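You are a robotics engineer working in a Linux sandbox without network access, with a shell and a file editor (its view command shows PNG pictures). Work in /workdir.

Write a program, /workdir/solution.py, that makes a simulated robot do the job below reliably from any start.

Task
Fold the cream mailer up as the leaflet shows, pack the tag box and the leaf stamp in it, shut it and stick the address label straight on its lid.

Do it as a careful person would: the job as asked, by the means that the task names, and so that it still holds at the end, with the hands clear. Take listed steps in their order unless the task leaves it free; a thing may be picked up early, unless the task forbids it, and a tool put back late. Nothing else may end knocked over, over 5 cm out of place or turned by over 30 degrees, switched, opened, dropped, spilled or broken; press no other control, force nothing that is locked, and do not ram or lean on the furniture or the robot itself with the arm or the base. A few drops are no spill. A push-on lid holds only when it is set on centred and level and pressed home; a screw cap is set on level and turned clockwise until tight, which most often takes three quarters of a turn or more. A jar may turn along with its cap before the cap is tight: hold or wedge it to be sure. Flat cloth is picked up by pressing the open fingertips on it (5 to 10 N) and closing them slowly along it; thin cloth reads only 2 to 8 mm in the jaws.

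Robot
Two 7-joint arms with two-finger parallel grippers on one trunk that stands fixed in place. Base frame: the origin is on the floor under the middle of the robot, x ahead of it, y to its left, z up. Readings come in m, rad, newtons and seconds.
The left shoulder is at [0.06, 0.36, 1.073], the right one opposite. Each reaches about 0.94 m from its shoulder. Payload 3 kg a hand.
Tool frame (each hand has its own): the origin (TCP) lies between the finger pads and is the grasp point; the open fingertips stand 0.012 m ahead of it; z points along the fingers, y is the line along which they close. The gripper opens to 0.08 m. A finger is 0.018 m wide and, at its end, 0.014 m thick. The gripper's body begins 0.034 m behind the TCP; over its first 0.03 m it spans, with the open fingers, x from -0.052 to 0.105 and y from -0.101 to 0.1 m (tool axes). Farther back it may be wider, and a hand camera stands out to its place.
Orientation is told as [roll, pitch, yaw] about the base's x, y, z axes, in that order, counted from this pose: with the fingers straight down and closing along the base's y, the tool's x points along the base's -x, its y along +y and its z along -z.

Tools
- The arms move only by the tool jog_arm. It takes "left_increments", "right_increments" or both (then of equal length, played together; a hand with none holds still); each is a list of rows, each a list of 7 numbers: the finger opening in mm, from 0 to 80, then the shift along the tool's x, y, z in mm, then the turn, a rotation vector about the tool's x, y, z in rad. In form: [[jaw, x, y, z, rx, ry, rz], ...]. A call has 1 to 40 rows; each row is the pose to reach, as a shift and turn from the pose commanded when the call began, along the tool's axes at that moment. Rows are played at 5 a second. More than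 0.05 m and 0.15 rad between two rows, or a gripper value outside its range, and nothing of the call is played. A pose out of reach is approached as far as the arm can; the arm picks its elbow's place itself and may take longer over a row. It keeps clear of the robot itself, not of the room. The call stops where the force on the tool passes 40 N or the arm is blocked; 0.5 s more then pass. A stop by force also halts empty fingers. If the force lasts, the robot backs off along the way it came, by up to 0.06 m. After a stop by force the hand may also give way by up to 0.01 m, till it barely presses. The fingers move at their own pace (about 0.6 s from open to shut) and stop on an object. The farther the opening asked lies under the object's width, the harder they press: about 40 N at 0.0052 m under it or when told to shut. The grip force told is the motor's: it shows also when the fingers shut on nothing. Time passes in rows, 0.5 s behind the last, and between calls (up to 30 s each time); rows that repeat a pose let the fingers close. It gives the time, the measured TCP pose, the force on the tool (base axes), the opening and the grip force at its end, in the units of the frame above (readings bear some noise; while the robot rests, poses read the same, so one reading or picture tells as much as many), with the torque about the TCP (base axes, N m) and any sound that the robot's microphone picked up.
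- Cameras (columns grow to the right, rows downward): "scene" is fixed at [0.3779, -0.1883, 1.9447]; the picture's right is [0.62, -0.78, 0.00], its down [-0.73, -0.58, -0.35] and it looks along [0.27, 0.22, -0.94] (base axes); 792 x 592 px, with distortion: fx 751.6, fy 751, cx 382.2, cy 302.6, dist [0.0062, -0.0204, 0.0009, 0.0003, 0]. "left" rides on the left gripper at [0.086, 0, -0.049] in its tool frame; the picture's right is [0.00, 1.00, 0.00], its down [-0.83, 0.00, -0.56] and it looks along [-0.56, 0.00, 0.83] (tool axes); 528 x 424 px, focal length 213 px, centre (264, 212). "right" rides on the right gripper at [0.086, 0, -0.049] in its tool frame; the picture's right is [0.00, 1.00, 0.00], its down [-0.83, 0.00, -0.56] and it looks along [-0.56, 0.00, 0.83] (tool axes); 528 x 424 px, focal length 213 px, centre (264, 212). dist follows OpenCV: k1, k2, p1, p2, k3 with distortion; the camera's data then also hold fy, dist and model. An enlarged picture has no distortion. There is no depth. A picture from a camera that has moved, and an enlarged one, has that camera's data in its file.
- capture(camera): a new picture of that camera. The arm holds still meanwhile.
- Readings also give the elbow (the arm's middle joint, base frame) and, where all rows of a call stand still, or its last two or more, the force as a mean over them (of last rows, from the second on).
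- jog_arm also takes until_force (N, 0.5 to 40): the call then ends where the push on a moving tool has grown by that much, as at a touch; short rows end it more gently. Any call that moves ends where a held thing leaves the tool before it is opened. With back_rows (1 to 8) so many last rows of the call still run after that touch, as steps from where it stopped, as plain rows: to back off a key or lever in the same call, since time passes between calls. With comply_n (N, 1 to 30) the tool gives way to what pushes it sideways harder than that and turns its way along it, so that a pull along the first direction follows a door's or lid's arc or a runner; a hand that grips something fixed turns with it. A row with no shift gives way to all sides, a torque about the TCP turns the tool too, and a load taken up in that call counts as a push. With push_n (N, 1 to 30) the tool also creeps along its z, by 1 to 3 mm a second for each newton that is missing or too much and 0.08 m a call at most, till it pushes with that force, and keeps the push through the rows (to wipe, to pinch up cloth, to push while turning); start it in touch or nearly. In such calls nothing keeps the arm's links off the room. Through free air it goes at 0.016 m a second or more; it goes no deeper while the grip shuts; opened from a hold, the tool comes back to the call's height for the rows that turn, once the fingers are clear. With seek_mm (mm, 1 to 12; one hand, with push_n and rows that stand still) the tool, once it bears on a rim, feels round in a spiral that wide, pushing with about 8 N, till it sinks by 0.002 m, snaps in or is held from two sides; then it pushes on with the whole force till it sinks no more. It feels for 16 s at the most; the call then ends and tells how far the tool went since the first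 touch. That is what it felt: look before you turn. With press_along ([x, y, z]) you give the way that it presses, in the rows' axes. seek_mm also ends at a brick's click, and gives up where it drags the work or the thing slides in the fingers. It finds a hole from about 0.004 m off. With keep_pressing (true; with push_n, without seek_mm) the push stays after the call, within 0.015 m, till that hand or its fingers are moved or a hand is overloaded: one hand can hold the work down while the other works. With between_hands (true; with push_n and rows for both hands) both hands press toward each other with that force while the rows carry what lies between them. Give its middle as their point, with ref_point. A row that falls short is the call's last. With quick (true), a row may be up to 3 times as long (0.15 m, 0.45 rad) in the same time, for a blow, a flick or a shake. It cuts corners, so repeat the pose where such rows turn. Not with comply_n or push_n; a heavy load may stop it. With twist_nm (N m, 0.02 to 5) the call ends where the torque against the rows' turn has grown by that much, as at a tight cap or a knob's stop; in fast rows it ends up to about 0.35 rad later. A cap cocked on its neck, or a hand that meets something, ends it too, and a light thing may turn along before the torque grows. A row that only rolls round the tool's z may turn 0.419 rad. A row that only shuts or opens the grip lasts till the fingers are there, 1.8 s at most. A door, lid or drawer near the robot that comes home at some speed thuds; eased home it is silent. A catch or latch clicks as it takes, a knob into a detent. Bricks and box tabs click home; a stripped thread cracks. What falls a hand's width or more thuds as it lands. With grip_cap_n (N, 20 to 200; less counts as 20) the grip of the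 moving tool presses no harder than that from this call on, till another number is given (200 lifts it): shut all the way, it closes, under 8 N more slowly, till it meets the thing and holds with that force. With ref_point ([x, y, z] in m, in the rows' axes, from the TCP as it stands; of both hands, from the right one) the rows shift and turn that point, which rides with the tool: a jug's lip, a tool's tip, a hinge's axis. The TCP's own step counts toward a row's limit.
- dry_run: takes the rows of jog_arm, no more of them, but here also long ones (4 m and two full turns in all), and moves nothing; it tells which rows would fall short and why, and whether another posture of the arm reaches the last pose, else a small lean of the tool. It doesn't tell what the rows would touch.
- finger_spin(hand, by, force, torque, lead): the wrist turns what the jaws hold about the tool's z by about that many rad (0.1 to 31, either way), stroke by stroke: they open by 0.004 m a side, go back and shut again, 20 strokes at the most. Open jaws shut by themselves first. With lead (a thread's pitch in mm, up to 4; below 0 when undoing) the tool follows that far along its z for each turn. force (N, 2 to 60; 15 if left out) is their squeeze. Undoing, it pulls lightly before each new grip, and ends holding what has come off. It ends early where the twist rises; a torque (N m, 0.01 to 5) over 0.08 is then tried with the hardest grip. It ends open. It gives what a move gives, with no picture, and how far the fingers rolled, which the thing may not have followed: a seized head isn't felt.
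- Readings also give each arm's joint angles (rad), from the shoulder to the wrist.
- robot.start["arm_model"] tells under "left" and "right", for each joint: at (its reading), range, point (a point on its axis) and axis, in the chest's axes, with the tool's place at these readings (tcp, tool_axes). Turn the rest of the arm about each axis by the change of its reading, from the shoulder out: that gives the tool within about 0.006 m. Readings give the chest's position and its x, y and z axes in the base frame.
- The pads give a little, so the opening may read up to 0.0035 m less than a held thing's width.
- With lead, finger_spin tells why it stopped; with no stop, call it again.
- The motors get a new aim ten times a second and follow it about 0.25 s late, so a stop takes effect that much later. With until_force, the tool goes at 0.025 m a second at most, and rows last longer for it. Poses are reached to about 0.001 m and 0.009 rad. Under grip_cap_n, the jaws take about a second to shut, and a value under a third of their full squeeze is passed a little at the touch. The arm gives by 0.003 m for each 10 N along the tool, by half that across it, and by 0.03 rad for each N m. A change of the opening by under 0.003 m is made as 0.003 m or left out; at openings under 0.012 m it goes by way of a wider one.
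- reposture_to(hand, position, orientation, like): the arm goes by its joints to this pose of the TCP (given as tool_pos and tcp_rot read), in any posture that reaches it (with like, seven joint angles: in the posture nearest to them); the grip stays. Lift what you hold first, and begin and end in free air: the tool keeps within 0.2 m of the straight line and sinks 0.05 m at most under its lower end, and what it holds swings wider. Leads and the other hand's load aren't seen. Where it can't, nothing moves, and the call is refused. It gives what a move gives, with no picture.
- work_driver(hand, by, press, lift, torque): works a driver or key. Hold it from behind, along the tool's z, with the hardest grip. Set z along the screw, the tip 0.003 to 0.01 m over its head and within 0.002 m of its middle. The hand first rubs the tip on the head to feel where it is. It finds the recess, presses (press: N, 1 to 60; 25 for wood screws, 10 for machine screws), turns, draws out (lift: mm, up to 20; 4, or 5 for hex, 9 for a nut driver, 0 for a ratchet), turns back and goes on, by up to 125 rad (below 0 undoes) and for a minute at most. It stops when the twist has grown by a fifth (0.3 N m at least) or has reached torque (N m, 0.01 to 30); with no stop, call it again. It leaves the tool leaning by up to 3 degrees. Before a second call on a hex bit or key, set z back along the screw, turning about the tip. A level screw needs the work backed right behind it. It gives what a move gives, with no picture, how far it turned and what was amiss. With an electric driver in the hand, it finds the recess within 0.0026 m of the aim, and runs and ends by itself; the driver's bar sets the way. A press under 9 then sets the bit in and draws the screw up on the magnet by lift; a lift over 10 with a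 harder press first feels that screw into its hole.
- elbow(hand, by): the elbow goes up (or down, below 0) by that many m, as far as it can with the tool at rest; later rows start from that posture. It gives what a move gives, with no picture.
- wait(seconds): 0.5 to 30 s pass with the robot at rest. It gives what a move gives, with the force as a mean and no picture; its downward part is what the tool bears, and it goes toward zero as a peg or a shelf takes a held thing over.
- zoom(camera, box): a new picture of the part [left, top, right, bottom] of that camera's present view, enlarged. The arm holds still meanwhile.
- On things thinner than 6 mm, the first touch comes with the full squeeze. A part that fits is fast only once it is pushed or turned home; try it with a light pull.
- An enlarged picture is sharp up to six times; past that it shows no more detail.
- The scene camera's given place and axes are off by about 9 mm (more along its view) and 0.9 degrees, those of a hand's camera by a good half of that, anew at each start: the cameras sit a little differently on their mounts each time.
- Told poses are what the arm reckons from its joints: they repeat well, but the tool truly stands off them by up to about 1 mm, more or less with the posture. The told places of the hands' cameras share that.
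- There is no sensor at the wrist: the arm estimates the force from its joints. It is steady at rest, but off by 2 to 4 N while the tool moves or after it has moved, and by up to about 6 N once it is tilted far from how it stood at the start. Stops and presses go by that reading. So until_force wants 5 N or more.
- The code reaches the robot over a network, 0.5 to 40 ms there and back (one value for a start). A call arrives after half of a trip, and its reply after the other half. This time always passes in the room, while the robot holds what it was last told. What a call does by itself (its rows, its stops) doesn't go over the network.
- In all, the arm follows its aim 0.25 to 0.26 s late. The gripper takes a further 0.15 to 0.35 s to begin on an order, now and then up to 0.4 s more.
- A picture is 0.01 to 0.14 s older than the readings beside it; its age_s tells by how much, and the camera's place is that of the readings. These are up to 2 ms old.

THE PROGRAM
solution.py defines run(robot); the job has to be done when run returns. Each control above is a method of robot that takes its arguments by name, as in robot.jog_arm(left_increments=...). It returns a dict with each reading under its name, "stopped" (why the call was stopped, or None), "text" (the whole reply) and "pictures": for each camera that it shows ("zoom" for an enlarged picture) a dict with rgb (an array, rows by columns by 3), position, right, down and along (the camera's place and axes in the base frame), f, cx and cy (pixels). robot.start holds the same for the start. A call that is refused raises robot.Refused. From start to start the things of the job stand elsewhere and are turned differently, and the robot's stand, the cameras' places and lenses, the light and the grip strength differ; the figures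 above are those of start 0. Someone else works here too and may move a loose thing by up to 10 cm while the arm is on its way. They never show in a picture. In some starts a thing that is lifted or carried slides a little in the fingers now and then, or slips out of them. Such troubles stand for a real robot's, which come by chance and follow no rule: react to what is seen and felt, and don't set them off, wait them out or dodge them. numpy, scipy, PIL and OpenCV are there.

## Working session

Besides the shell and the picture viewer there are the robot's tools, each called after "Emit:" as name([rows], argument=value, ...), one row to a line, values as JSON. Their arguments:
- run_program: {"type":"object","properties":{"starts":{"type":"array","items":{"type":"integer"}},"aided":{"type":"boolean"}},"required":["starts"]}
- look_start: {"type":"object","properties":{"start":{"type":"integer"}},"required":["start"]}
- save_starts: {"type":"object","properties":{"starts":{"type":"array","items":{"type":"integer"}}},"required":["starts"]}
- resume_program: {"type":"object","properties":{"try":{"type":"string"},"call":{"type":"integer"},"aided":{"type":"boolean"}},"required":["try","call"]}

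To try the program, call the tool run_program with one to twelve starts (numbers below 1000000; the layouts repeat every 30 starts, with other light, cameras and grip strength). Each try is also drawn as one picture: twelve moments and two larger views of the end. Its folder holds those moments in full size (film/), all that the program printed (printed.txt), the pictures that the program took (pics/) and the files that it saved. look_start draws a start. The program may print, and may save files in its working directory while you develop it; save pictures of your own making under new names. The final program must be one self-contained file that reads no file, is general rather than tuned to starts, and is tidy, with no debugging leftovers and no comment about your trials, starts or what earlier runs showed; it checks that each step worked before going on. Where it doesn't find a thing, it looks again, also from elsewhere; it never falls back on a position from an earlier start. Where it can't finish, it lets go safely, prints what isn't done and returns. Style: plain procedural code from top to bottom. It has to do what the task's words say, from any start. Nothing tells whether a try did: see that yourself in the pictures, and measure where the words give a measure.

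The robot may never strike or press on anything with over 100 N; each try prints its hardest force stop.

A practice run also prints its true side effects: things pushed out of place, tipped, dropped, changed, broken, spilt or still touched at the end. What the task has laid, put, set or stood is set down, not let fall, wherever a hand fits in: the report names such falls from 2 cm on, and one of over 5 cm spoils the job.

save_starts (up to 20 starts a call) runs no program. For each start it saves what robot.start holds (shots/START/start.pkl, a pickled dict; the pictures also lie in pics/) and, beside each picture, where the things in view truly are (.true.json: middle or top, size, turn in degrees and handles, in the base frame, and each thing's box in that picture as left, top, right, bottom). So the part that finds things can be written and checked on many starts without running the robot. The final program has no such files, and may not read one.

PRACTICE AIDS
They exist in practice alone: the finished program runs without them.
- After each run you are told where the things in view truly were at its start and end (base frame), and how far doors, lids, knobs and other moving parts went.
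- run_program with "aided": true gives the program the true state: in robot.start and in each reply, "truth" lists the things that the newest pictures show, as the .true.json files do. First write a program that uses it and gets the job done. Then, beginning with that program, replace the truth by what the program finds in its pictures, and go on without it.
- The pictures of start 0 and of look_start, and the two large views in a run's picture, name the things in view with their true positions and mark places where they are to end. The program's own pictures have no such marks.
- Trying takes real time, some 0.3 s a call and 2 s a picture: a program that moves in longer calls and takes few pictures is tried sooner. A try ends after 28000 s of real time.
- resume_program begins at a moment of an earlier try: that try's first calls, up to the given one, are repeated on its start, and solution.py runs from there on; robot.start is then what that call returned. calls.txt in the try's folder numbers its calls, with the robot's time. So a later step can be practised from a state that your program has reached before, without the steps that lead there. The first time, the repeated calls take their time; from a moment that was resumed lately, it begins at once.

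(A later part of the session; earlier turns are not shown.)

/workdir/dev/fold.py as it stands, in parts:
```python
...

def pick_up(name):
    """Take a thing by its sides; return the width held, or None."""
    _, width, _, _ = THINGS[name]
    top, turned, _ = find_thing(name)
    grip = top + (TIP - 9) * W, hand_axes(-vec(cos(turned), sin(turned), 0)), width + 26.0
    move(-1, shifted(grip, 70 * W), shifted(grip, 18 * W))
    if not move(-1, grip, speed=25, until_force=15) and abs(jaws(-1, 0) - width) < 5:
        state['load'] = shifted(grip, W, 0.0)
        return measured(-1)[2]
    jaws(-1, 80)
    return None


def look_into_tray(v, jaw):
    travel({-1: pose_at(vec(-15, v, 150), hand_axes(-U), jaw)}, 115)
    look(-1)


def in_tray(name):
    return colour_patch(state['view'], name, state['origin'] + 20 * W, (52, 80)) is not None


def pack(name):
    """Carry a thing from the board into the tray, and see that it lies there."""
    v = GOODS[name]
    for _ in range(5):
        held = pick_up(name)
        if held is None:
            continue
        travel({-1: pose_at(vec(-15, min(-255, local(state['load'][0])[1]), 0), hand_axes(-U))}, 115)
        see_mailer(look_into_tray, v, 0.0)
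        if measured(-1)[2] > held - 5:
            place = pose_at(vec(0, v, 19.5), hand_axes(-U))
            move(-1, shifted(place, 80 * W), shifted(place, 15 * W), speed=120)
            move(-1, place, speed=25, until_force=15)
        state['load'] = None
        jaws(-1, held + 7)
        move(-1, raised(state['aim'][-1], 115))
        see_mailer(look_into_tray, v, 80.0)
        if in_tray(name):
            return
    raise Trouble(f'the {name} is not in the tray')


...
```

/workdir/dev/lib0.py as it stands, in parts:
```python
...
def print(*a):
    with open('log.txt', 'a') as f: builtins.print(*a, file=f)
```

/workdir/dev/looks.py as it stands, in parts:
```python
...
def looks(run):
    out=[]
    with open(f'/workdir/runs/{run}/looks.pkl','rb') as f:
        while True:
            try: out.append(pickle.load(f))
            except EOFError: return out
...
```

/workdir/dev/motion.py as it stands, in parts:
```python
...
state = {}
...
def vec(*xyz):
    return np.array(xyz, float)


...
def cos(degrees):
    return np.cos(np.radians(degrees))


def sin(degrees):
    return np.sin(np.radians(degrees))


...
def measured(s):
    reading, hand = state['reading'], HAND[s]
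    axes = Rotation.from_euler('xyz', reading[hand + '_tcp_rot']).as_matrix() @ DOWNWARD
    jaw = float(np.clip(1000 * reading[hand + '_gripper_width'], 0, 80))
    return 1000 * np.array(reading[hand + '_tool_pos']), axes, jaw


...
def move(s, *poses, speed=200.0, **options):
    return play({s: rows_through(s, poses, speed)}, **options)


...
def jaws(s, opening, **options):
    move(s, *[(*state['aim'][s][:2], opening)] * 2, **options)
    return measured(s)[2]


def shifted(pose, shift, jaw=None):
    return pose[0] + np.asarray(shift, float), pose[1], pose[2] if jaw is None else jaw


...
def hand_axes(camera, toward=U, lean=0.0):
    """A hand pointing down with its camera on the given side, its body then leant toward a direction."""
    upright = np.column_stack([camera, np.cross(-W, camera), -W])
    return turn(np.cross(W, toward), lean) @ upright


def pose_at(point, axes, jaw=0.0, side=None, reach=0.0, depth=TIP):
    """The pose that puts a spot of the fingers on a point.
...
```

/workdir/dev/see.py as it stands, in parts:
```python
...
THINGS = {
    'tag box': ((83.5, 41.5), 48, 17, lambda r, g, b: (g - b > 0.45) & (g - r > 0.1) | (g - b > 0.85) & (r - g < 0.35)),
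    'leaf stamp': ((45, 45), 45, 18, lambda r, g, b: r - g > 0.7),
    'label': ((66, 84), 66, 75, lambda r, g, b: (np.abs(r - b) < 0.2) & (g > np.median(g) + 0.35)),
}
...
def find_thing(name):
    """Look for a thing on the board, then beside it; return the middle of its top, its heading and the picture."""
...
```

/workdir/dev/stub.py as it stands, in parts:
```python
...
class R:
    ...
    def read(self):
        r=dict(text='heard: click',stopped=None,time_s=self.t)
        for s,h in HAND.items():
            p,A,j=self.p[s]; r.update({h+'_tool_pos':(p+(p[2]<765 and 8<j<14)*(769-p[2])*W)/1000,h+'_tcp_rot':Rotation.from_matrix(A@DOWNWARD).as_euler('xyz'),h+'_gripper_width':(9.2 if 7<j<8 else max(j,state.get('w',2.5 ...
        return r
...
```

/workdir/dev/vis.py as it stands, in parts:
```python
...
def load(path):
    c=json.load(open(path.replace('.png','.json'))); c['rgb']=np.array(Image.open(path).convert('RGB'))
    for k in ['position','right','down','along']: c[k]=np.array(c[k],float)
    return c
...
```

```bash
cd /workdir; cat dev/see.py; cat dev/mk.sh; cat dev/aided.py; cat dev/debug.py
```

```text
# ---------------------------------------------------------------- finding edges in pictures
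# Edges are (points, directions, signs); the sign is 1 where the left side is the brighter, -1 the darker, else 0.

def as_view(s, picture):
    axes = np.column_stack([picture[name] for name in ('right', 'down', 'along')])
    colour = np.log(picture['rgb'].astype(np.float32) + 12)
    shades = np.dstack([colour.mean(2), 1.5 * (colour[..., 2] - colour[..., 0])])
    slopes = {}
    for blur in (0.8, 1.6, 3.0):
        smooth = cv2.GaussianBlur(shades, (0, 0), blur)
        slopes[blur] = 2.5 * (blur + 0.3) * np.dstack(np.gradient(smooth, axis=(1, 0)))
    view = dict(hand=s, told=(1000 * np.array(picture['position']), axes), f=picture['f'], centre=vec(picture['cx'], picture['cy']), colour=colour, slopes=slopes)
    view['last row'] = picture['cy'] + picture['f'] * (-0.12 if s == -1 and state['load'] else 0.25)
    return mounted(view, state['mount'][s])


def take_view(s):
    return as_view(s, state['robot'].capture(camera=HAND[s])['pictures'][HAND[s]])


def mounted(view, mount):
    """The view with its camera shifted (mm) and turned (degrees) from the told place, in its own axes."""
    position, axes = view['told']
    return dict(view, eye=position + axes @ mount[:3], axes=axes @ Rotation.from_rotvec(np.radians(mount[3:])).as_matrix())


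def project(view, points):
    seen = (points - view['eye']) @ view['axes']
    return view['centre'] + view['f'] * seen[..., :2] / np.maximum(seen[..., 2:], 1.0)


def in_picture(view, pixels):
    """Pixels inside the picture and above the rows that the hand's own fingers, or its load, fill."""
    return (pixels.min(-1) > 3) & (pixels[..., 0] < view['colour'].shape[1] - 4) & (pixels[..., 1] < view['last row'])


def sample(image, pixels):
    pixels = pixels.astype(np.float32)
    return cv2.remap(image, pixels[..., 0], pixels[..., 1], cv2.INTER_LINEAR)


def edge_pixels(view, points, tangents):
    """Where edges show in a picture, and their outward normals there."""
    pixels = project(view, points)
    step = project(view, points + tangents) - pixels
    return pixels, step[..., ::-1] * vec(-1, 1) / (np.linalg.norm(step, axis=-1, keepdims=True) + 1e-9)


def contrast(view, pixels, normals, signs, blur):
    """How strongly the picture changes across an edge, less what it changes along it."""
    slopes = sample(view['slopes'][blur], pixels)
    across = -slopes[..., :2] * normals[..., :1] - slopes[..., 2:] * normals[..., 1:]
    along = slopes[..., :2] * normals[..., 1:] - slopes[..., 2:] * normals[..., :1]
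    strength = np.where(signs == 0, np.hypot(across[..., 0], across[..., 1]), signs * (across[..., 0] + 0.7 * across[..., 1]))
    return np.maximum(strength - np.hypot(along[..., 0], along[..., 1]), 0.0)


def support(view, points, tangents, signs, blur):
    """For each edge point, about 0.6 on a clear edge, -0.3 on a plain surface and 0 out of sight."""
    pixels, normals = edge_pixels(view, points, tangents)
    strength = contrast(view, pixels, normals, signs, blur)
    return in_picture(view, pixels) * (strength / (strength + 0.12) - 0.3)


def best_place(sights, pivot, reach, step, swing, blur):
    """Try shifts over the table and turns about a pivot; return those with which the edges fit their views best."""
    offsets = [np.arange(-r, r + step / 2, step) for r in np.broadcast_to(reach, 2)]
    shifts = np.stack(np.meshgrid(*offsets, [0.0]), -1).reshape(-1, 1, 3)
    best = -np.inf, None, None
    for angle in np.linspace(-swing, swing, 2 * int(swing / (0.6 * step)) + 1):
        spin = turn(W, angle)
        scores = sum(support(view, (points - pivot) @ spin.T + pivot + shifts, tangents @ spin.T, signs, blur).sum(1) for view, (points, tangents, signs) in sights)
        if scores.max() > best[0]:
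            best = scores.max(), shifts[scores.argmax(), 0], angle
    return best[1:]


def refine(sights_for, spread, reaches=(4.0, 3.0, 2.0, 2.0, 1.5)):
    """Find the values with which the model's edges lie on the pictures' edges; also return the share that do.

    sights_for(values) gives (view, edges) pairs, and `spread` tells how far from zero each value is expected.
    """
    spread, values = np.asarray(spread, float), np.zeros(len(spread))
    for reach in reaches:
        nudged = [sights_for(values + 0.02 * row) for row in np.diag(spread)]
        offsets, slopes, gaps, weights = np.arange(-reach, reach + 0.1, 0.25), [], [], []
        for k, (view, (points, tangents, signs)) in enumerate(sights_for(values)):
            pixels, normals = edge_pixels(view, points, tangents)
            seen = in_picture(view, pixels)
            strength = contrast(view, pixels + offsets[:, None, None] * normals, normals, signs, 0.8)
            peak = (strength * np.exp(-(offsets[:, None] / (2 * reach)) ** 2)).argmax(0)
            clear = (peak > 0) & (peak < len(offsets) - 1) & (strength.max(0) > 0.06)
            slopes.append(np.array([((project(other[k][0], other[k][1][0]) - pixels) * normals).sum(1) / 0.02 for other in nudged]).T[seen])
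            gaps.append(offsets[peak][seen])
            weights.append((clear * strength.max(0) / (strength.max(0) + 0.12))[seen])
        slopes, gaps, weights = np.vstack(slopes), np.hstack(gaps), np.hstack(weights)
        change = np.zeros(len(spread))
        for _ in range(6):
            trust = 0.3 * weights / (1 + ((gaps - slopes @ change) / (0.35 * reach)) ** 2)
            change = np.linalg.solve(slopes.T * trust @ slopes + np.eye(len(spread)), slopes.T @ (trust * gaps) - values / spread)
        values = values + change * spread
    return values, ((weights > 0) & (np.abs(gaps) < 1.3)).sum() / max(len(gaps), 20)


# ---------------------------------------------------------------- finding the mailer

def mailer_sight(view, origin, frame, angles, shows=None):
    edges = mailer_edges(view['eye'], origin, frame, angles)
    if shows is None:
        shows = edges_in_sight(view['eye'], edges[0], origin, frame, angles)
    return view, [part[shows] for part in edges]


def shown_edges(view):
    pose = state['origin'], state['frame'], state['angles']
    return edges_in_sight(view['eye'], mailer_edges(view['eye'], *pose)[0], *pose)


def shift_mailer(shift, angle):
    state.update(origin=state['origin'] + shift, frame=turn(W, angle) @ state['frame'])


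def search_mailer(views, reach, step, swing, blur, without=()):
    """Search the table around the present estimate, leaving out the flaps whose angle is in doubt."""
    known = ~np.isin(EDGES[2], [number for number, name in enumerate(PANELS) if name in without or PANELS[name][0] in without])
    known &= np.arange(len(known)) % max(1, round(step / 1.5)) == 0
    sights = [mailer_sight(view, state['origin'], state['frame'], state['angles'], shown_edges(view) & known) for view in views]
    shift_mailer(*best_place(sights, state['origin'], reach, step, swing, blur))


def search_angle(view, name, low, high):
    def score(angle):
        points, tangents, signs = mailer_sight(view, state['origin'], state['frame'], {**state['angles'], name: angle})[1]
        return support(view, points[None], tangents, signs, 0.8).sum()

    state['angles'][name] = float(max(range(low, high + 1), key=score))


def refine_mailer(views, calibrate=False, **options):
    """Fit the mailer's place and bent creases to one hand's views, with `calibrate` its camera's mount too; return how well it fits."""
    s = views[0]['hand']
    bent = [name for name, angle in state['angles'].items() if angle and name not in state['locked']]
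    shows = [shown_edges(mounted(view, state['mount'][s])) for view in views]

    def unpacked(values):
        angles = state['angles'] | {name: state['angles'][name] + change for name, change in zip(bent, values[3:])}
        mount = state['mount'][s] + (values[-6:] if calibrate else 0.0)
        return mount, state['origin'] + vec(*values[:2], 0), turn(W, values[2]) @ state['frame'], angles

    def sights(values):
        mount, *pose = unpacked(values)
        return [mailer_sight(mounted(view, mount), *pose, shown) for view, shown in zip(views, shows)]

    values, share = refine(sights, [4, 4, 2] + [2] * len(bent) + [6, 6, 9, 0.6, 0.6, 0.6] * calibrate, **options)
    state['mount'][s], state['origin'], state['frame'], state['angles'] = unpacked(values)
    return share


def estimate():
    return dict(origin=state['origin'], frame=state['frame'], angles=dict(state['angles']), mount=dict(state['mount']))


def fit_mailer(view, searches, names=(), low=0, high=115):
    """Fit the mailer and the named flaps after each of several searches, keep the best fit and return how good it is."""
    before, fits = estimate(), []
    for search in searches:
        state.update(before)
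        state.update(estimate())
        search_mailer([view], *search, without=names)
        for name in names:
            search_angle(view, name, low, high)
        search_mailer([view], 7.5, 1.5, 4, 1.6)
        share = max(refine_mailer([view], calibrate=not state['calibrated']) for _ in range(2))
        fits.append((share, estimate()))
        if share > 0.85:
            break
    share, best = max(fits, key=lambda fit: fit[0] - min(0.08, 0.006 * np.linalg.norm(fit[1]['origin'] - before['origin'])))
    state.update(best)
    return share


def look(s, *names, **limits):
    """Update the mailer's place from a hand's picture, and the angles of the named flaps; return the first of these."""
    state['view'], before = take_view(s), estimate()
    share = fit_mailer(state['view'], [(15, 1.5, 6, 1.6), (3, 1.5, 1, 1.6), (110, 6, 30, 3.0)], names, **limits)
    moved = np.linalg.norm(state['origin'] - before['origin'])
    if share < 0.62:
        state.update(before)
    if share < 0.62 or moved > 25:
        raise Trouble('the mailer is not where it was')
    return state['angles'][names[0]] if names else None


def find_mailer(view, reach=120, swing=45):
    """Search widely for the mailer in a picture from high up; while it lies flat, the camera's mount is fitted too."""
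    before = estimate()
    if fit_mailer(view, [(reach, 6, swing, 3.0), (15, 1.5, 6, 1.6)]) > 0.7:
        return True
    state.update(before)
    return False


# ---------------------------------------------------------------- finding the other things
# Each thing: the size of its pale top, its width and height, and a test of its colour (logs of red, green, blue).
THINGS = {
    'tag box': ((83.5, 41.5), 48, 17, lambda r, g, b: (g - b > 0.45) & (g - r > 0.1) | (g - b > 0.85) & (r - g < 0.35)),
    'leaf stamp': ((45, 45), 45, 18, lambda r, g, b: r - g > 0.7),
    'label': ((66, 84), 66, 75, lambda r, g, b: (np.abs(r - b) < 0.2) & (g > np.median(g) + 0.35)),
}
BOARD_SIZE, BOARD_TOP = (320, 200), TABLE + 9


def fit_rectangle(view, size, centre, turned, sign, reach, swing, plane=np.eye(3)):
    """Find a rectangle near a guess; return its centre, its turn within its plane and how well it fits."""
    corners, tangents = along_outline(rectangle(*size), max(size) / 30)

    def sights(values):
        spin = plane @ turn(W, turned + values[3])
        return [(view, (centre + values[:3] + corners @ spin.T, tangents @ spin.T, np.full(len(corners), sign)))]

    step, blur = (2.5, 1.6) if reach < 60 else (5, 3.0)
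    shift, angle = best_place(sights(np.zeros(4)), centre, reach, step, swing, blur)
    centre, turned = centre + shift, turned + angle
    values, share = refine(sights, [5, 5, 4, 3])
    return centre + values[:3], turned + values[3], share


def colour_patch(view, name, middle, extent):
    """The middle of the largest patch of a thing's colour within a level rectangle, or None."""
    cells = np.stack(np.meshgrid(*(np.arange(-e, e, 1.5) for e in extent), [0.0]), -1)[:, :, 0] + middle
    pixels = project(view, cells)
    mask = THINGS[name][3](*np.moveaxis(sample(view['colour'], pixels), -1, 0)) & in_picture(view, pixels)
    _, patches = cv2.connectedComponents(cv2.dilate(mask.astype(np.uint8), np.ones((7, 7), np.uint8)))
    sizes = np.bincount(patches[mask], minlength=1)
    if sizes.max() < 50:
        return None
    found = cells[mask & (patches == sizes.argmax())]
    return (found.min(0) + found.max(0)) / 2


def view_down_on(point, height):
    """A picture from the right hand's camera, held over a point, or short of it where the arm is stretched."""
    ahead, lean = (np.interp(point[0], (620, 760), span) for span in ((76, 20), (10, -5)))
    goal = point + vec(ahead, 0, height - 60), hand_axes(-U, U, lean), 80.0
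    travel({-1: goal}, 255)
    move(-1, goal)
    return take_view(-1)


def find_thing(name):
    """Look for a thing on the board, then beside it; return the middle of its top, its heading and the picture."""
    size, _, height, _ = THINGS[name]
    board = vec(*state['board'][:2], BOARD_TOP + height)
    for offset in ((-50, 0, 0), (50, 0, 0), (-50, 150, 0), (0, -100, 0)):
        spot = board + offset
        extent = (150, 90) if name == 'label' and not offset[1] else (200, 180)
        guess = colour_patch(view_down_on(spot, 300 - height), name, spot, extent)
        if guess is None:
            continue
        view = view_down_on(guess, 200 - height)
        top, turned, share = fit_rectangle(view, size, guess, 0.0, 1, 42, 45 if size[0] == size[1] else 90)
        if share > 0.8:
            level = BOARD_TOP if top[2] - height > BOARD_TOP - 6 else TABLE
            return vec(*top[:2], level + height), turned, view
    raise Trouble(f'the {name} is not to be seen')


def find_table_edge(views):
    """The x of the table's near edge, between the robot and the blank."""
    points = np.array([(state['origin'][0] - 190, y, TABLE) for y in range(-300, 600, 8)])
    edges = points, np.tile(-V, (len(points), 1)), np.ones(len(points))
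    shift, _ = best_place([(view, edges) for view in views], points.mean(0), (110, 0), 2, 2, 1.6)
    return points[0, 0] + shift[0]
#!/bin/bash
# usage: mk.sh            -> whole program with logging and shadow checks
#        mk.sh - <<EOF body of run() EOF
cd /workdir; { cat dev/motion.py dev/model.py dev/see.py dev/fold.py dev/kin.py dev/debug.py dev/aided.py; if [ "$1" = - ]; then echo; echo; echo "def run(robot):"; echo "    begin(robot)"; sed 's/^/    /'; fi; } > solution.py; python3 -m py_compile solution.py


# ---------------------------------------------------------------- shadow checks of the vision (development only)
import pickle, sys
TRUE_NAME = {'front': 'front wall', 'back': 'back wall', 'lid': 'lid', 'tuck': 'tuck flap'}
for _s in HAND:
    for _k, _n in (('front ear', 'front ear'), ('back ear', 'back ear'), ('outer', 'outer wall'), ('top', 'wall top'), ('inner', 'inner wall'), ('wing', 'lid wing')):
        TRUE_NAME[_k, _s] = HAND[_s] + ' ' + _n
def true_angles():
    return {k: state['true']['cream mailer ' + n]['now'] for k, n in TRUE_NAME.items() if 'cream mailer ' + n in state['true']}
def take_view(s):
    r = state['robot'].capture(camera=HAND[s]); state['true'] = state.get('true', {})
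    if state['aided']:
        snap(None); read_truth(r.get('truth', []))
    f = sys._getframe(1); kind = f.f_code.co_name; names = f.f_locals.get('names', ())
    if kind == 'view_down_on': names = (f.f_back.f_locals['name'],)
    belief = {k: (dict(state[k]) if isinstance(state[k], dict) else state[k]) for k in ('origin', 'frame', 'angles', 'mount')}
    o, fr = state.get('true pose', (state['origin'], state['frame']))
    with open('looks.pkl', 'ab') as out:
        pickle.dump(dict(s=s, kind=kind, names=names, picture=r['pictures'][HAND[s]], hands={k: measured(k) for k in HAND}, belief=belief, origin=o, frame=fr, angles=true_angles(), true=dict(state['true']), limits=f.f_locals.get('limits'), t=state['reading']['time_s']), out)
    state['count'] = state.get('count', -1) + 1
    return as_view(s, r['pictures'][HAND[s]])
def pose_error():
    o, fr = state['true pose']; d = fr.T @ (state['origin'] - o); R = fr.T @ state['frame']
    return vec(d[0], d[1], np.degrees(np.arctan2(R[1, 0], R[0, 0])))
_refine = refine
def refine(*a, **k):
    r = _refine(*a, **k); state['share'] = r[1]; return r
_fit = fit_mailer
def fit_mailer(*a, **k):
    state['share'] = _fit(*a, **k); return state['share']
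_look = look
def look(s, *names, **k):
    before = state['origin']
    try: _look(s, *names, **k); bad = None
    except Trouble as e: bad = e
    text = f"look#{state['count']} {HAND[s][0]} share {state['share']:.2f} " + ' '.join(f"{n}={state['angles'][n]:.0f}" for n in names)
    if state['aided']:
        t = true_angles(); e = pose_error(); moved = np.linalg.norm(state['true pose'][0] - before) > 16
        wrong = [n for n in names if n in t and abs(t[n] - state['angles'][n]) > 7]
        text += f" err{e} " + ' '.join(f"true {t[n]:.0f}" for n in names if n in t) + (' MOVED' if moved else '')
        if not moved and (bad or wrong or np.abs(e).max() > 4.5):
            text += ' VISION FAIL'
    log(text)
    if bad: raise bad
    return state['angles'][names[0]] if names else None
_find_mailer = find_mailer
def find_mailer(*a):
    ok = _find_mailer(*a); log(f"find#{state['count']}", ok, f"share {state['share']:.2f}", state['origin'][:2], f'{heading():.1f}', pose_error() if state['aided'] else '', state.get('place')); return ok
_calibrate = calibrate_cameras
def calibrate_cameras():
    try: _calibrate()
    finally: log('mounts', state['mount'], f"share {state['share']:.2f}", pose_error() if state['aided'] else '')
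_find_thing = find_thing
def find_thing(name):
    top, turned, view = _find_thing(name); x = state['true'].get({'label': 'address label'}.get(name, name))
    log(f"thing#{state['count']}", name, top, f"{turned:.1f} share {state['share']:.2f}", *((top - 1000 * vec(*x['centre']), x['yaw']) if x else ())); return top, turned, view
_pause = pause
def pause(seconds):
    n = len(state['heard']); _pause(seconds)
    if state['heard'][n:]: log('  ', state['heard'][n:])
    if seconds >= 2 and state['aided']: snap('hold')
_begin = begin
def begin(robot):
    if 'arm_model' not in robot.start: robot.start = dict(robot.wait(seconds=0.5), arm_model=ARM_MODEL, **{'chest position': [0, 0, 1.073], 'chest axes': np.eye(3), 'truth': []})
    _begin(robot)
    state['arms'] = robot.start['arm_model']; state['chest'] = 1000 * np.array(robot.start['chest position']), np.array(robot.start['chest axes']).T
    r = robot.capture(camera='scene'); state['scene'] = r['pictures']['scene']; state['aided'] = 'truth' in r; state['true'] = {}
    read_truth(r.get('truth', []))
def resume(mounts, place, packing, board):
    for s in HAND:
        if state['reading'][HAND[s] + '_grasp_force'] > 15: state['aim'][s] = (*state['aim'][s][:2], 0.0)
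    for c in ('left', 'right'): read_truth(state['robot'].capture(camera=c)['truth'])
    snap('resume'); state['origin'], state['frame'] = state['true pose']; state['angles'].update({k: v if abs(v) > 1.5 else 0.0 for k, v in true_angles().items()})
    state.update({'mount': dict(zip(HAND, np.array(mounts, float))), 'calibrated': True, 'place': vec(*place, TABLE), 'packing place': vec(*packing, TABLE), 'board': vec(*board, BOARD_TOP)})


# ---------------------------------------------------------------- development only
import builtins
np.set_printoptions(precision=1, suppress=True, linewidth=200)
def log(*a):
    with open('log.txt', 'a') as f: builtins.print(*a, file=f)
HAND_BOXES = [((-14, 14), (-101, 101), (-50, -34)), ((-24, 24), (-101, 101), (-70, -50)), ((-31, 31), (-101, 101), (-100, -70)), ((-52, -30), (-16, 16), (-85, -45)), ((76, 107), (-15, 15), (-76, -44)), ((20, 80), (-8, 8), (-80, -60)), ((-45, 45), (-45, 45), (-200, -100)), ((-9, 9), (-25, 25), (-34, 12))]
_g = np.linspace(0, 1, 7); _G = np.array(np.meshgrid(_g, _g, _g)).reshape(3, -1).T
HAND_PTS = np.vstack([np.array(b)[:, 0] + _G * np.diff(np.array(b))[:, 0] for b in HAND_BOXES])
def hand_gap(a, b):
    best = 1e9
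    for p, q in ((a, b), (b, a)):
        X = (HAND_PTS @ p[1].T + p[0] - q[0]) @ q[1]
        for bx in HAND_BOXES:
            bx = np.array(bx, float); d = np.maximum(bx[:, 0] - X, X - bx[:, 1])
            best = min(best, np.where((d > 0).any(1), np.linalg.norm(np.maximum(d, 0), axis=1), d.max(1)).min())
    return best
def arm_text():
    pts = {}; out = ''
    for s in HAND:
        q = state['reading'][HAND[s] + '_joint angles']; p, A = arm_points(s, q)
        along = unit(p[4] - p[0]); outward = s * unit(np.cross(W, along)); el = p[3] - p[0]
        out += f" sw{np.degrees(np.arctan2(el @ outward, el @ (s * np.cross(along, outward)))):.0f}/{q[4]:.1f},{q[5]:.1f},{q[6]:.1f}"
        k = np.linspace(0, 1, 15)[:, None]; pts[s] = np.vstack([a + k * (b - a) for a, b in ((p[2], p[3]), (p[3], p[4]), (p[4], p[6] - 107 * A[:, 2]), (p[6] - 107 * A[:, 2], p[6]))])
    d = np.linalg.norm(pts[1][:, None] - pts[-1][None], axis=2); i, j = np.unravel_index(d.argmin(), d.shape)
    return out + f" arms{d.min():.0f}({i / 15:.1f},{j / 15:.1f})"
def trace(batch):
    r = state['reading']; state['calls'] = state.get('calls', 0) + 1
    n = len(next(iter(batch.values())))
    gap = min(hand_gap(*[batch[s][k] if s in batch else state['aim'][s] for s in HAND]) for k in range(n - 1, -1, -3))
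    out = f"  t{r['time_s']:.0f}"
    for s in batch:
        m = measured(s); e = state['frame'].T @ (m[0] - batch[s][-1][0]); ea = np.degrees(Rotation.from_matrix(m[1].T @ batch[s][-1][1]).magnitude())
        out += f" {HAND[s][0].upper()}{np.round(local(m[0])).astype(int)}" + (f" e{e}" if np.abs(e).max() > 1.2 else '') + (f" ea{ea:.1f}" if ea > 1.2 else '') + (f" F{np.round(state['frame'].T @ force(s)).astype(int)}" if np.linalg.norm(force(s)) > 4 else '') + (f" j{m[2]:.1f}" if m[2] > .3 else '')
    for s in HAND:
        if s not in batch and np.linalg.norm(force(s)) > 5: out += f" ({HAND[s][0]}F{np.round(state['frame'].T @ force(s)).astype(int)})"
    if state.get('arm_log') or 'meet' in r['text'] or 'blocked' in r['text']: out += arm_text()
    with open('arms.txt', 'a') as f: builtins.print(f"t{r['time_s']:.0f}", arm_text(), file=f)
    extra = [l for l in r['text'].split('\n') if not l.startswith(('time_s', 'left_', 'right_', 'chest', 'left joints', 'right joints', 'stops so far'))]
    log(out + (f" GAP{gap:.0f}" if gap < 15 else ''), *[x.replace(' (the readings are from after the stop); the commanded pose is now the measured one', '').replace('the force on the tool passed its limit at', 'force') for x in extra])
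SHORT = {'front wall': 'F', 'back wall': 'B', 'lid': 'lid', 'tuck flap': 'tuck', 'front ear': 'fe', 'back ear': 'be', 'outer wall': 'o', 'wall top': 't', 'inner wall': 'i', 'lid wing': 'wg'}
def read_truth(truth, adopt=False):
    t = {x['name']: x for x in truth}; state.setdefault('true', {}).update(t)
    ang = {}
    for n, x in t.items():
        if 'now' in x and n.startswith('cream mailer '):
            n = n[13:]; p = ''
            if n.startswith(('left ', 'right ')): p = n[0].upper(); n = n.split(' ', 1)[1]
            ang[p + SHORT.get(n, n)] = x['now']
    state.setdefault('true_angles', {}).update(ang)
    head = ''
    if 'cream mailer' in t:
        m = t['cream mailer']; a = m['yaw'] + 90
        for k1, k2, off in (('cream mailer left outer wall', 'cream mailer right outer wall', -90),):
            if k1 in t and k2 in t:
                d = np.array(t[k1]['pivot']) - t[k2]['pivot']; a = np.degrees(np.arctan2(d[1], d[0])) + off
        o = vec(m['centre'][0] * 1000, m['centre'][1] * 1000, 740)
        if 'origin' in state: head = f"d{local(o)[:2]} dyaw {a - np.degrees(np.arctan2(state['frame'][1, 0], state['frame'][0, 0])):.1f} z{m['centre'][2] * 1000 - 741:.0f} tilt {m['tilt']}"
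        state['true pose'] = o, turn(W, a)
        if adopt: state['origin'] = o; state['frame'] = turn(W, a)
    return head + ' ' + ' '.join(f"{k}={v:.0f}" for k, v in sorted(ang.items()) if abs(v) > 1.5)
def snap(tag, c=(20, 0, 50), size=230, adopt=False):
    if 'scene' not in state: state['scene'] = state['robot'].capture(camera='scene')['pictures']['scene']
    pic = state['scene']
    o, fr = state.get('true pose', (state['origin'], state['frame'])); d = (o + fr @ vec(*c)) / 1000 - pic['position']; z = d @ pic['along']
    x, y = pic['cx'] + pic['f'] * (d @ pic['right']) / z, pic['cy'] + pic['f'] * (d @ pic['down']) / z
    k = size / 1000 * pic['f'] / z
    r = state['robot'].zoom(camera='scene', box=[int(max(0, x - k)), int(max(0, y - k * .75)), int(min(791, x + k)), int(min(591, y + k * .75))])
    text = read_truth(r.get('truth', []), adopt)
    if tag: log('#', tag, text)
def label_snap(tag):
    snap(tag, local(measured(-1)[0]) + vec(20, 30, 0), 110); eye(-1, ''); x = state['true']['address label']; log('   label', local(1000 * vec(*x['centre'])), {k: v for k, v in x.items() if k not in ('name', 'centre', 'box')})
def eye(s, tag):
    r = state['robot'].capture(camera=HAND[s]); log('#', tag, read_truth(r.get('truth', []), False))
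ARM_MODEL = {'left': {'at': [0.4496, -0.03543, 0.09582, 2.1759, 0.00332, 1.00007, 0.54419], 'range': [[-2.86234, 2.86234], [-1.72788, 1.72788], [-2.86234, 2.86234], [0.10472, 3.03687], [-2.86234, 2.86234], [-0.57596, 3.12414], [-3.64774, 2.07694]], 'point': [[0.06, 0.36, 0.0], [0.06, 0.36, 0.0], [0.0499, 0.3649, 0.3158], [0.1204, 0.3221, 0.3187], [0.4351, 0.1317, 0.181], [0.4351, 0.1317, 0.181], [0.5105, 0.0862, 0.0741]], 'axis': [[0.0, 0.0, -1.0], [0.4346, 0.9006, 0.0], [0.0319, -0.0154, -0.9994], [0.5187, 0.8549, 0.0034], [-0.7208, 0.4352, 0.5395], [0.5172, 0.8559, 0.0005], [-0.001, 0.0, 1.0]], 'slides': [False, False, False, False, False, False, False], 'tcp': [0.5106, 0.0862, -0.0259], 'tool_axes': [[-1.0, -0.0006, -0.001], [-0.0006, 1.0, 0.0], [0.001, 0.0, -1.0]]}, 'right': {'at': [0.07365, -0.07871, 0.08378, 2.21081, 0.00698, 1.00863, 0.15237], 'range': [[-2.86234, 2.86234], [-1.72788, 1.72788], [-2.86234, 2.86234], [0.10472, 3.03687], [-2.86234, 2.86234], [-0.57596, 3.12414], [-3.64774, 2.07694]], 'point': [[0.06, -0.36, 0.0], [0.06, -0.36, 0.0], [0.0352, -0.3618, 0.315], [0.1165, -0.3489, 0.3215], [0.481, -0.292, 0.1868], [0.481, -0.292, 0.1868], [0.568, -0.2786, 0.0798]], 'axis': [[0.0, 0.0, 1.0], [-0.0736, 0.9973, 0.0], [-0.0784, -0.0058, 0.9969], [-0.1566, 0.9876, -0.0066], [0.8365, 0.1291, -0.5326], [-0.1529, 0.9882, -0.0006], [0.0006, -0.0005, -1.0]], 'slides': [False, False, False, False, False, False, False], 'tcp': [0.5681, -0.2787, -0.0202], 'tool_axes': [[-1.0, -0.0012, -0.0006], [-0.0012, 1.0, -0.0005], [0.0006, -0.0005, -1.0]]}}
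def dry(name, seq):
    cur = dict(state['aim']); rows = {s: [] for s in HAND}; gap = 1e9
    for step in seq:
        cur.update(step)
        for s in HAND: rows[s].append(as_row(s, cur[s]))
        gap = min(gap, hand_gap(cur[1], cur[-1]))
    try: t = state['robot'].dry_run(left_increments=rows[1], right_increments=rows[-1])['text']
    except Exception as e: t = str(e)
    log('DRY', name, f'gap{gap:.0f}', t[:330].replace('\n', ' | '))
```

```bash
cd /workdir; ls runs/063_start136/pics | tail -40 | head -40; grep -n "mounts" runs/063_start136/log.txt; python3 - <<'E'
import pickle
f=open('runs/063_start136/looks.pkl','rb'); L=[]
while True:
    try: L.append(pickle.load(f))
    except EOFError: break
l=L[39]
for k,v in l['true'].items():
    if not k.startswith('cream'): print(k,v)
from PIL import Image
import numpy as np
Image.fromarray(np.hstack([L[37]['picture']['rgb'],L[39]['picture']['rgb']])).resize((1584,636)).save('v/a.png')
E
```

```text
558_right.json
558_right.png
559_zoom.json
559_zoom.png
562_right.json
562_right.png
563_zoom.json
563_zoom.png
571_right.json
571_right.png
572_zoom.json
572_zoom.png
575_right.json
575_right.png
576_zoom.json
576_zoom.png
583_right.json
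583_right.png
584_zoom.json
584_zoom.png
587_right.json
587_right.png
588_zoom.json
588_zoom.png
595_right.json
595_right.png
596_zoom.json
596_zoom.png
599_right.json
599_right.png
600_zoom.json
600_zoom.png
608_right.json
608_right.png
609_zoom.json
609_zoom.png
612_right.json
612_right.png
613_zoom.json
613_zoom.png
31:mounts {1: array([  3.6,  -0.3, -13.5,  -0. ,  -0.2,  -0.1]), -1: array([ 4.2,  3.5,  6.8, -0.3,  0.2, -0.6])} share 0.98 [-1.1  0.4 -0.1]
tag box {'name': 'tag box', 'centre': [0.684, -0.041, 0.757], 'size': [0.09, 0.048, 0.017], 'yaw': -2.0, 'tilt': 0, 'foot_top_z': [0.749, 0.766]}
leaf stamp {'name': 'leaf stamp', 'centre': [0.606, -0.132, 0.758], 'size': [0.045, 0.045, 0.018], 'yaw': -88.0, 'tilt': 0, 'foot_top_z': [0.749, 0.767]}
address label {'name': 'address label', 'centre': [0.738, -0.087, 0.824], 'size': [0.084, 0.066, 0.0], 'yaw': -92.0, 'tilt': 0, 'foot_top_z': [0.824, 0.825]}
brown project board {'name': 'brown project board', 'centre': [0.702, -0.086, 0.744], 'size': [0.2, 0.32, 0.009], 'yaw': -92.0, 'tilt': 0, 'foot_top_z': [0.74, 0.749]}
label feeder {'name': 'label feeder', 'centre': [0.788, -0.089, 0.786], 'size': [0.12, 0.118, 0.075], 'yaw': -92.0, 'tilt': 0, 'foot_top_z': [0.749, 0.824]}
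felt pad {'name': 'felt pad', 'centre': [0.627, 0.713, 0.764], 'size': [0.18, 0.054, 0.006], 'yaw': -90.0, 'tilt': 0, 'foot_top_z': [0.761, 0.767]}
```

View /workdir/v/a.png

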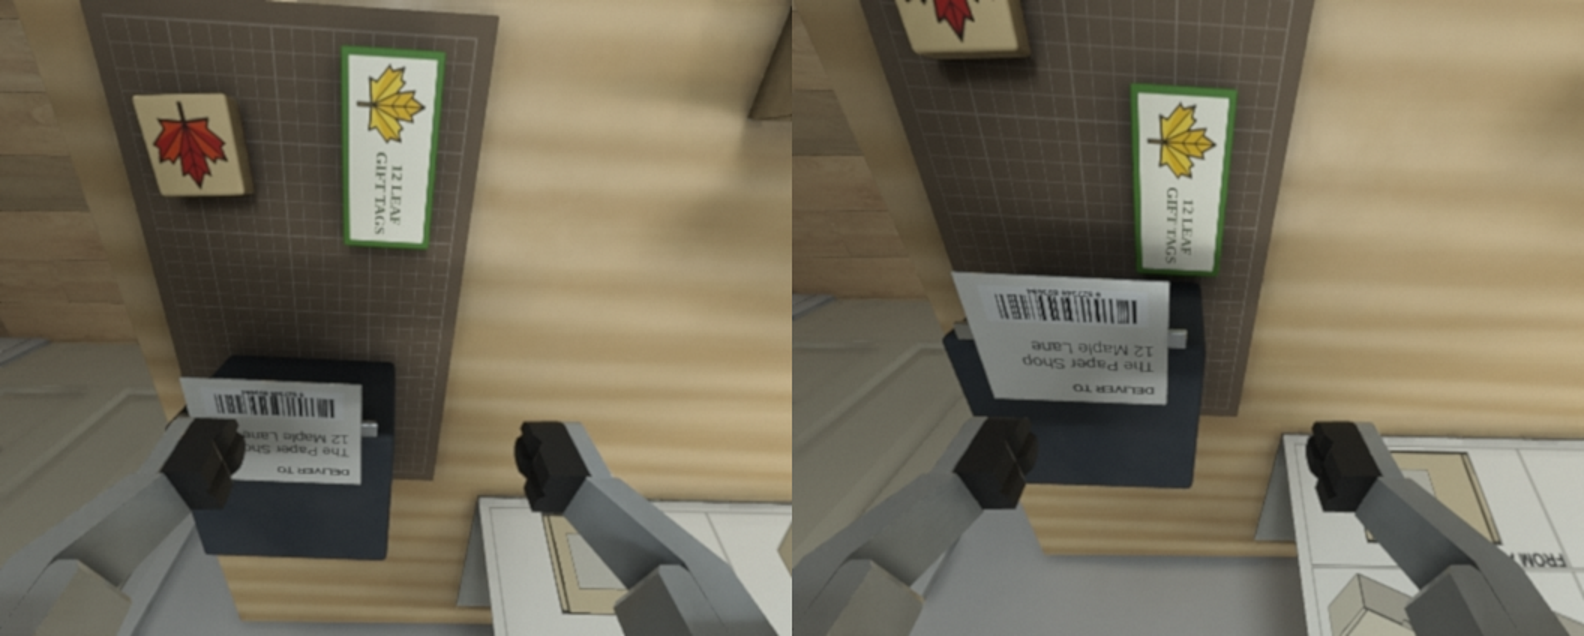

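```bash
cd /workdir; python3 - <<'E'
import json,glob,numpy as np
for k in range(30):
    T={}
    for f in glob.glob(f'shots/{k}/pics/*.true.json')+glob.glob(f'shots/{k}/*.true.json'):
        d=json.load(open(f))
        for x in (d if isinstance(d,list) else d.get('things',d.get('truth',[]))): T[x['name']]=x
    b=[x for n,x in T.items() if 'board' in n and abs(x['size'][1]-.32)<.01 and 'label feeder' in T and np.linalg.norm(np.array(x['centre'][:2])-T['label feeder']['centre'][:2])<.15]
    if not b: print(k,list(T)); continue
    b=b[0]; a=np.radians(b['yaw']+90); R=np.array([[np.cos(a),np.sin(a)],[-np.sin(a),np.cos(a)]])
    s=f"{k:2} board {np.round(np.array(b['centre'][:2])*1000)} yaw {b['yaw']+90:.0f}"
    for n in ('tag box','leaf stamp','label feeder','address label'):
        if n in T: s+=f" | {n[:5]} {np.round(R@(np.array(T[n]['centre'][:2])-b['centre'][:2])*1000)} {T[n]['yaw']-b['yaw']:.0f}"
    print(s)
E
sed -n '/== pack the tag box/,/== pack the leaf/p' runs/057_start116/log.txt | grep thing; grep -n "" runs/063_start136/calls.txt | awk -F'[ :]+' '$0 ~ /59[0-9]\.|60[0-9]\./' | head -40
```

```text
0 ['cream mailer', 'tag box', 'cream mailer inside', 'leaf stamp', 'address label', 'cream mailer front wall', 'cream mailer left front ear', 'cream mailer left outer wall', 'cream mailer right front ear', 'cream mailer left wall top', 'cream mailer right outer wall', 'cream mailer left inner wall', 'cream mailer back wall', 'cream mailer left back ear', 'cream mailer right wall top', 'cream mailer right back ear']
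1 ['cream mailer', 'tag box', 'cream mailer inside', 'leaf stamp', 'address label', 'cream mailer front wall', 'cream mailer right outer wall', 'cream mailer back wall', 'cream mailer right front ear', 'cream mailer right wall top', 'cream mailer right back ear', 'cream mailer left outer wall', 'cream mailer left front ear', 'cream mailer right inner wall', 'cream mailer left back ear', 'cream mailer left wall top']
 2 board [ 544. -283.] yaw 5 | tag b [-95.  50.] 90 | leaf  [-95. -50.] 4 | label [86.  0.] 0 | addre [36.  1.] 0
 3 board [ 578. -286.] yaw -6 | tag b [-95.  49.] 90 | leaf  [-94. -50.] 4 | label [86.  1.] 0 | addre [36.  1.] 0
 4 board [ 705. -228.] yaw -4 | tag b [-95.  50.] 90 | leaf  [-96. -50.] 4 | label [86. -1.] 0 | addre [36. -0.] 0
 5 board [ 607. -296.] yaw -1 | tag b [-94.  51.] 90 | leaf  [-95. -49.] 4 | label [86. -0.] 0 | addre [36.  1.] 0
6 ['cream mailer', 'tag box', 'cream mailer inside', 'leaf stamp', 'address label', 'cream mailer left outer wall', 'cream mailer front wall', 'cream mailer left front ear', 'cream mailer back wall', 'cream mailer left wall top', 'cream mailer left back ear', 'cream mailer left inner wall', 'cream mailer right outer wall', 'cream mailer right front ear', 'cream mailer right back ear', 'cream mailer lid']
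 7 board [ 735. -131.] yaw 2 | tag b [-94.  50.] 90 | leaf  [-95. -50.] 4 | label [86. -1.] 0 | addre [36. -0.] 0
 8 board [ 655. -125.] yaw -2 | tag b [-95.  49.] 90 | leaf  [-94. -51.] 4 | label [86.  0.] 0 | addre [36.  0.] 0
 9 board [ 611. -224.] yaw 2 | tag b [-95.  50.] 90 | leaf  [-96. -50.] 4 | label [86. -1.] 0 | addre [36. -0.] 0
10 board [ 664. -228.] yaw 0 | tag b [-96.  49.] 90 | leaf  [-95. -51.] 4 | label [86.  0.] 0 | addre [36.  0.] 0
11 board [ 599. -190.] yaw 1 | tag b [-95.  50.] 90 | leaf  [-95. -50.] 4 | label [86.  0.] 0 | addre [36.  0.] 0
12 board [ 621. -233.] yaw 3 | tag b [-96.  49.] 90 | leaf  [-95. -51.] 4 | label [86. -1.] 0 | addre [36.  0.] 0
13 board [586. -87.] yaw -5 | tag b [-95.  49.] 90 | leaf  [-94. -51.] 4 | label [86.  1.] 0 | addre [36.  0.] 0
14 board [ 600. -175.] yaw 2 | tag b [-95.  50.] 90 | leaf  [-96. -50.] 4 | label [86. -0.] 0 | addre [36.  1.] 0
15 ['cream mailer', 'tag box', 'cream mailer inside', 'leaf stamp', 'address label', 'cream mailer back wall', 'cream mailer lid', 'cream mailer right back ear', 'cream mailer left back ear', 'label feeder', 'cream mailer right lid wing', 'cream mailer left lid wing', 'cream mailer right outer wall', 'cream mailer left outer wall', 'cream mailer tuck flap', 'cream mailer right wall top']
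16 ['cream mailer', 'tag box', 'cream mailer inside', 'leaf stamp', 'address label', 'cream mailer front wall', 'cream mailer right front ear', 'cream mailer left front ear', 'cream mailer right outer wall', 'cream mailer left outer wall', 'cream mailer right wall top', 'cream mailer back wall', 'cream mailer left wall top', 'brown project board', 'cream mailer right inner wall', 'cream mailer right back ear']
17 board [ 727. -229.] yaw 1 | tag b [-94.  51.] 90 | leaf  [-95. -49.] 4 | label [86. -1.] 0 | addre [36. -1.] 0
18 ['cream mailer', 'tag box', 'cream mailer inside', 'leaf stamp', 'address label', 'cream mailer front wall', 'cream mailer left outer wall', 'cream mailer back wall', 'cream mailer left front ear', 'cream mailer left back ear', 'cream mailer left wall top', 'cream mailer right outer wall', 'cream mailer left inner wall', 'label feeder', 'cream mailer right front ear', 'cream mailer right back ear']
19 board [ 663. -140.] yaw -4 | tag b [-96.  49.] 90 | leaf  [-95. -51.] 4 | label [86.  1.] 0 | addre [36.  1.] 0
20 board [ 597. -222.] yaw 0 | tag b [-95.  50.] 90 | leaf  [-95. -50.] 4 | label [86.  0.] 0 | addre [36.  0.] 0
21 board [ 642. -221.] yaw -2 | tag b [-96.  50.] 90 | leaf  [-95. -50.] 4 | label [86.  0.] 0 | addre [36.  0.] 0
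22 board [ 602. -227.] yaw -4 | tag b [-96.  49.] 90 | leaf  [-95. -51.] 4 | label [86.  0.] 0 | addre [36. -0.] 0
23 ['cream mailer', 'tag box', 'cream mailer inside', 'leaf stamp', 'address label', 'cream mailer back wall', 'cream mailer right back ear', 'cream mailer right outer wall', 'cream mailer lid', 'cream mailer right wall top', 'cream mailer front wall', 'cream mailer left back ear', 'cream mailer right lid wing', 'cream mailer left outer wall', 'cream mailer right front ear', 'cream mailer right inner wall']
24 board [ 696. -141.] yaw 4 | tag b [-96.  49.] 90 | leaf  [-95. -51.] 4 | label [85.  0.] 0 | addre [35.  1.] 0
25 board [ 587. -139.] yaw 2 | tag b [-95.  50.] 90 | leaf  [-96. -50.] 4 | label [86. -0.] 0 | addre [36. -0.] 0
26 board [ 609. -117.] yaw 0 | tag b [-94.  51.] 90 | leaf  [-95. -49.] 4 | label [86. -1.] 0 | addre [36.  0.] 0
27 board [ 547. -197.] yaw -1 | tag b [-95.  50.] 90 | leaf  [-95. -50.] 4 | label [86. -0.] 0 | addre [36. -0.] 0
28 ['cream mailer', 'tag box', 'cream mailer inside', 'leaf stamp', 'address label', 'cream mailer left outer wall', 'cream mailer left front ear', 'cream mailer left wall top', 'cream mailer front wall', 'cream mailer left inner wall', 'cream mailer left back ear', 'cream mailer back wall', 'brown project board', 'cream mailer right inner wall', 'cream mailer right front ear', 'cream mailer right outer wall']
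29 ['cream mailer', 'tag box', 'cream mailer inside', 'leaf stamp', 'address label', 'cream mailer front wall', 'cream mailer left front ear', 'cream mailer right front ear', 'cream mailer left outer wall', 'brown project board', 'cream mailer right outer wall', 'cream mailer left wall top', 'cream mailer back wall', 'cream mailer right wall top', 'cream mailer left inner wall', 'cream mailer left back ear']
thing#41 tag box [515.6 -66.9 766. ] -0.3 share 1.00 [ 0.6 -0.9  9. ] 0.0
thing#43 tag box [ 565.5 -108.6  766. ] 0.6 share 1.00 [ 1.5 -0.6  9. ] 1.0
362:362 590.9 s jog_arm
363:363 593.2 s jog_arm
364:364 594.0 s jog_arm
365:365 594.0 s capture
366:366 594.0 s zoom
367:367 595.4 s jog_arm
368:368 596.5 s jog_arm
369:369 596.6 s capture
370:370 596.6 s zoom
371:371 600.4 s jog_arm
372:372 601.8 s jog_arm
373:373 603.5 s jog_arm
374:374 605.0 s jog_arm
375:375 607.8 s jog_arm
376:376 608.5 s jog_arm
377:377 608.5 s capture
378:378 608.6 s zoom
379:379 609.9 s jog_arm
```

```bash
cd /workdir; cp dev/fold.py dev/fold_063.py; cp dev/see.py dev/see_063.py; cp dev/motion.py dev/motion_063.py; python3 - <<'E'
p='dev/fold.py'; t=open(p).read()
a=t.index('def pick_up(name):'); b=t.index('def look_into_tray')
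t=t[:a]+'''def pick_up(name):
    """Take a thing by its sides; close to the feeder, by its near end and with the hand leant back.

    Return the width held, how far from the thing's middle and the lean, or None.
    """
    (length, _), width, _, _ = THINGS[name]
    top, turned, _ = find_thing(name)
    along = vec(cos(turned), sin(turned), 0)
    back, lean = (length / 2 - 10, 18) if abs(top[0] - state['board'][0]) < 62 else (0, 0)
    grip = top + 3 * W - back * along, hand_axes(-along, -along, lean), width + 26.0
    move(-1, shifted(grip, 75 * W), shifted(grip, 50 * W))
    if move(-1, grip, speed=25, until_force=15) or abs(jaws(-1, 0) - width) > 5:
        jaws(-1, 80)
        return None
    held, state['load'] = measured(-1)[2], shifted(grip, W, 0.0)
    if lean:
        move(-1, shifted(state['load'], 22 * W), shifted(state['load'], 30 * W - 30 * along), speed=80, loose=True)
    return held, back, lean


'''+t[b:]
t=t.replace('''        held = pick_up(name)
        if held is None:
            continue
''','''        grasp = pick_up(name)
        if grasp is None:
            continue
        held, back, lean = grasp
''')
t=t.replace("place = pose_at(vec(0, v, 19.5), hand_axes(-U))","place = pose_at(vec(-back, v, 31.5 + 16 * sin(lean)), hand_axes(-U, -U, lean), depth=0.0)")
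open(p,'w').write(t)
E
sed -n '/^def pack/,/^def fold_tuck/p' dev/fold.py; grep -n "find#" runs/063_start136/log.txt | head -8; python3 - <<'E'
import pickle
f=open('/workdir/runs/063_start136/looks.pkl','rb'); L=[]
while True:
    try: L.append(pickle.load(f))
    except EOFError: break
print(L[38]['belief'])
E
```

```text
def pack(name):
    """Carry a thing from the board into the tray, and see that it lies there."""
    v = GOODS[name]
    for _ in range(5):
        grasp = pick_up(name)
        if grasp is None:
            continue
        held, back, lean = grasp
        travel({-1: pose_at(vec(-15, min(-255, local(state['load'][0])[1]), 0), hand_axes(-U))}, 115)
        see_mailer(look_into_tray, v, 0.0)
        if measured(-1)[2] > held - 5:
            place = pose_at(vec(-back, v, 31.5 + 16 * sin(lean)), hand_axes(-U, -U, lean), depth=0.0)
            move(-1, shifted(place, 80 * W), shifted(place, 15 * W), speed=120)
            move(-1, place, speed=25, until_force=15)
        state['load'] = None
        jaws(-1, held + 7)
        move(-1, raised(state['aim'][-1], 115))
        see_mailer(look_into_tray, v, 80.0)
        if in_tray(name):
            return
    raise Trouble(f'the {name} is not in the tray')


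def fold_tuck():
3:find#1 True share 0.96 [576.8 314.9] -1.3 [ 2.9 -4.1 -0.3] None
7:find#2 True share 0.99 [576.9 313. ] -1.2 [ 3.  -6.  -0.3] [532.8 283.4 740. ]
14:find#3 True share 0.99 [535.7 282. ] 1.8 [ 2.5 -6.1 -0. ] [532.8 283.4 740. ]
22:find#7 True share 1.00 [535.6 282. ] 1.8 [ 2.4 -6.1 -0.2] [532.8 283.4 740. ]
30:find#11 True share 0.97 [525.7 283.3] 1.2 [-7.4 -4.4 -0.8] [532.8 283.4 740. ]
34:find#13 True share 0.98 [532.2 287.3] 1.8 [-0.8 -0.7 -0.2] [532.8 283.4 740. ]
39:find#14 True share 0.97 [533.  286.8] 1.8 [-0.1 -1.2  0. ] [526.2 287.1 740. ]
368:find#46 True share 0.84 [526.9 258.4] -0.0 [-0.1 -0.6 -0. ] [526.2 260.1 740. ]
{'origin': array([526.17494007, 260.0628808 , 740.        ]), 'frame': array([[1., 0., 0.],
       [0., 1., 0.],
       [0., 0., 1.]]), 'angles': {'base': 0.0, 'front': 90.0, 'back': 90.0, 'lid': -1.0, 'tuck': 0.0, ('front ear', 1): 90.0, ('back ear', 1): 90.0, ('wing', 1): 0.0, ('outer', 1): 90.0, ('top', 1): 90.0, ('inner', 1): 90.0, ('front ear', -1): 90.0, ('back ear', -1): 90.0, ('wing', -1): 0.0, ('outer', -1): 90.0, ('top', -1): 90.0, ('inner', -1): 90.0}, 'mount': {1: array([ 3.63314903e+00, -2.60629359e-01, -1.34935044e+01, -1.19352893e-02,
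       -1.57104880e-01, -7.47108643e-02]), -1: array([ 4.24714815,  3.50160771,  6.76869857, -0.25158851,  0.23634087,
       -0.59560489])}}
```

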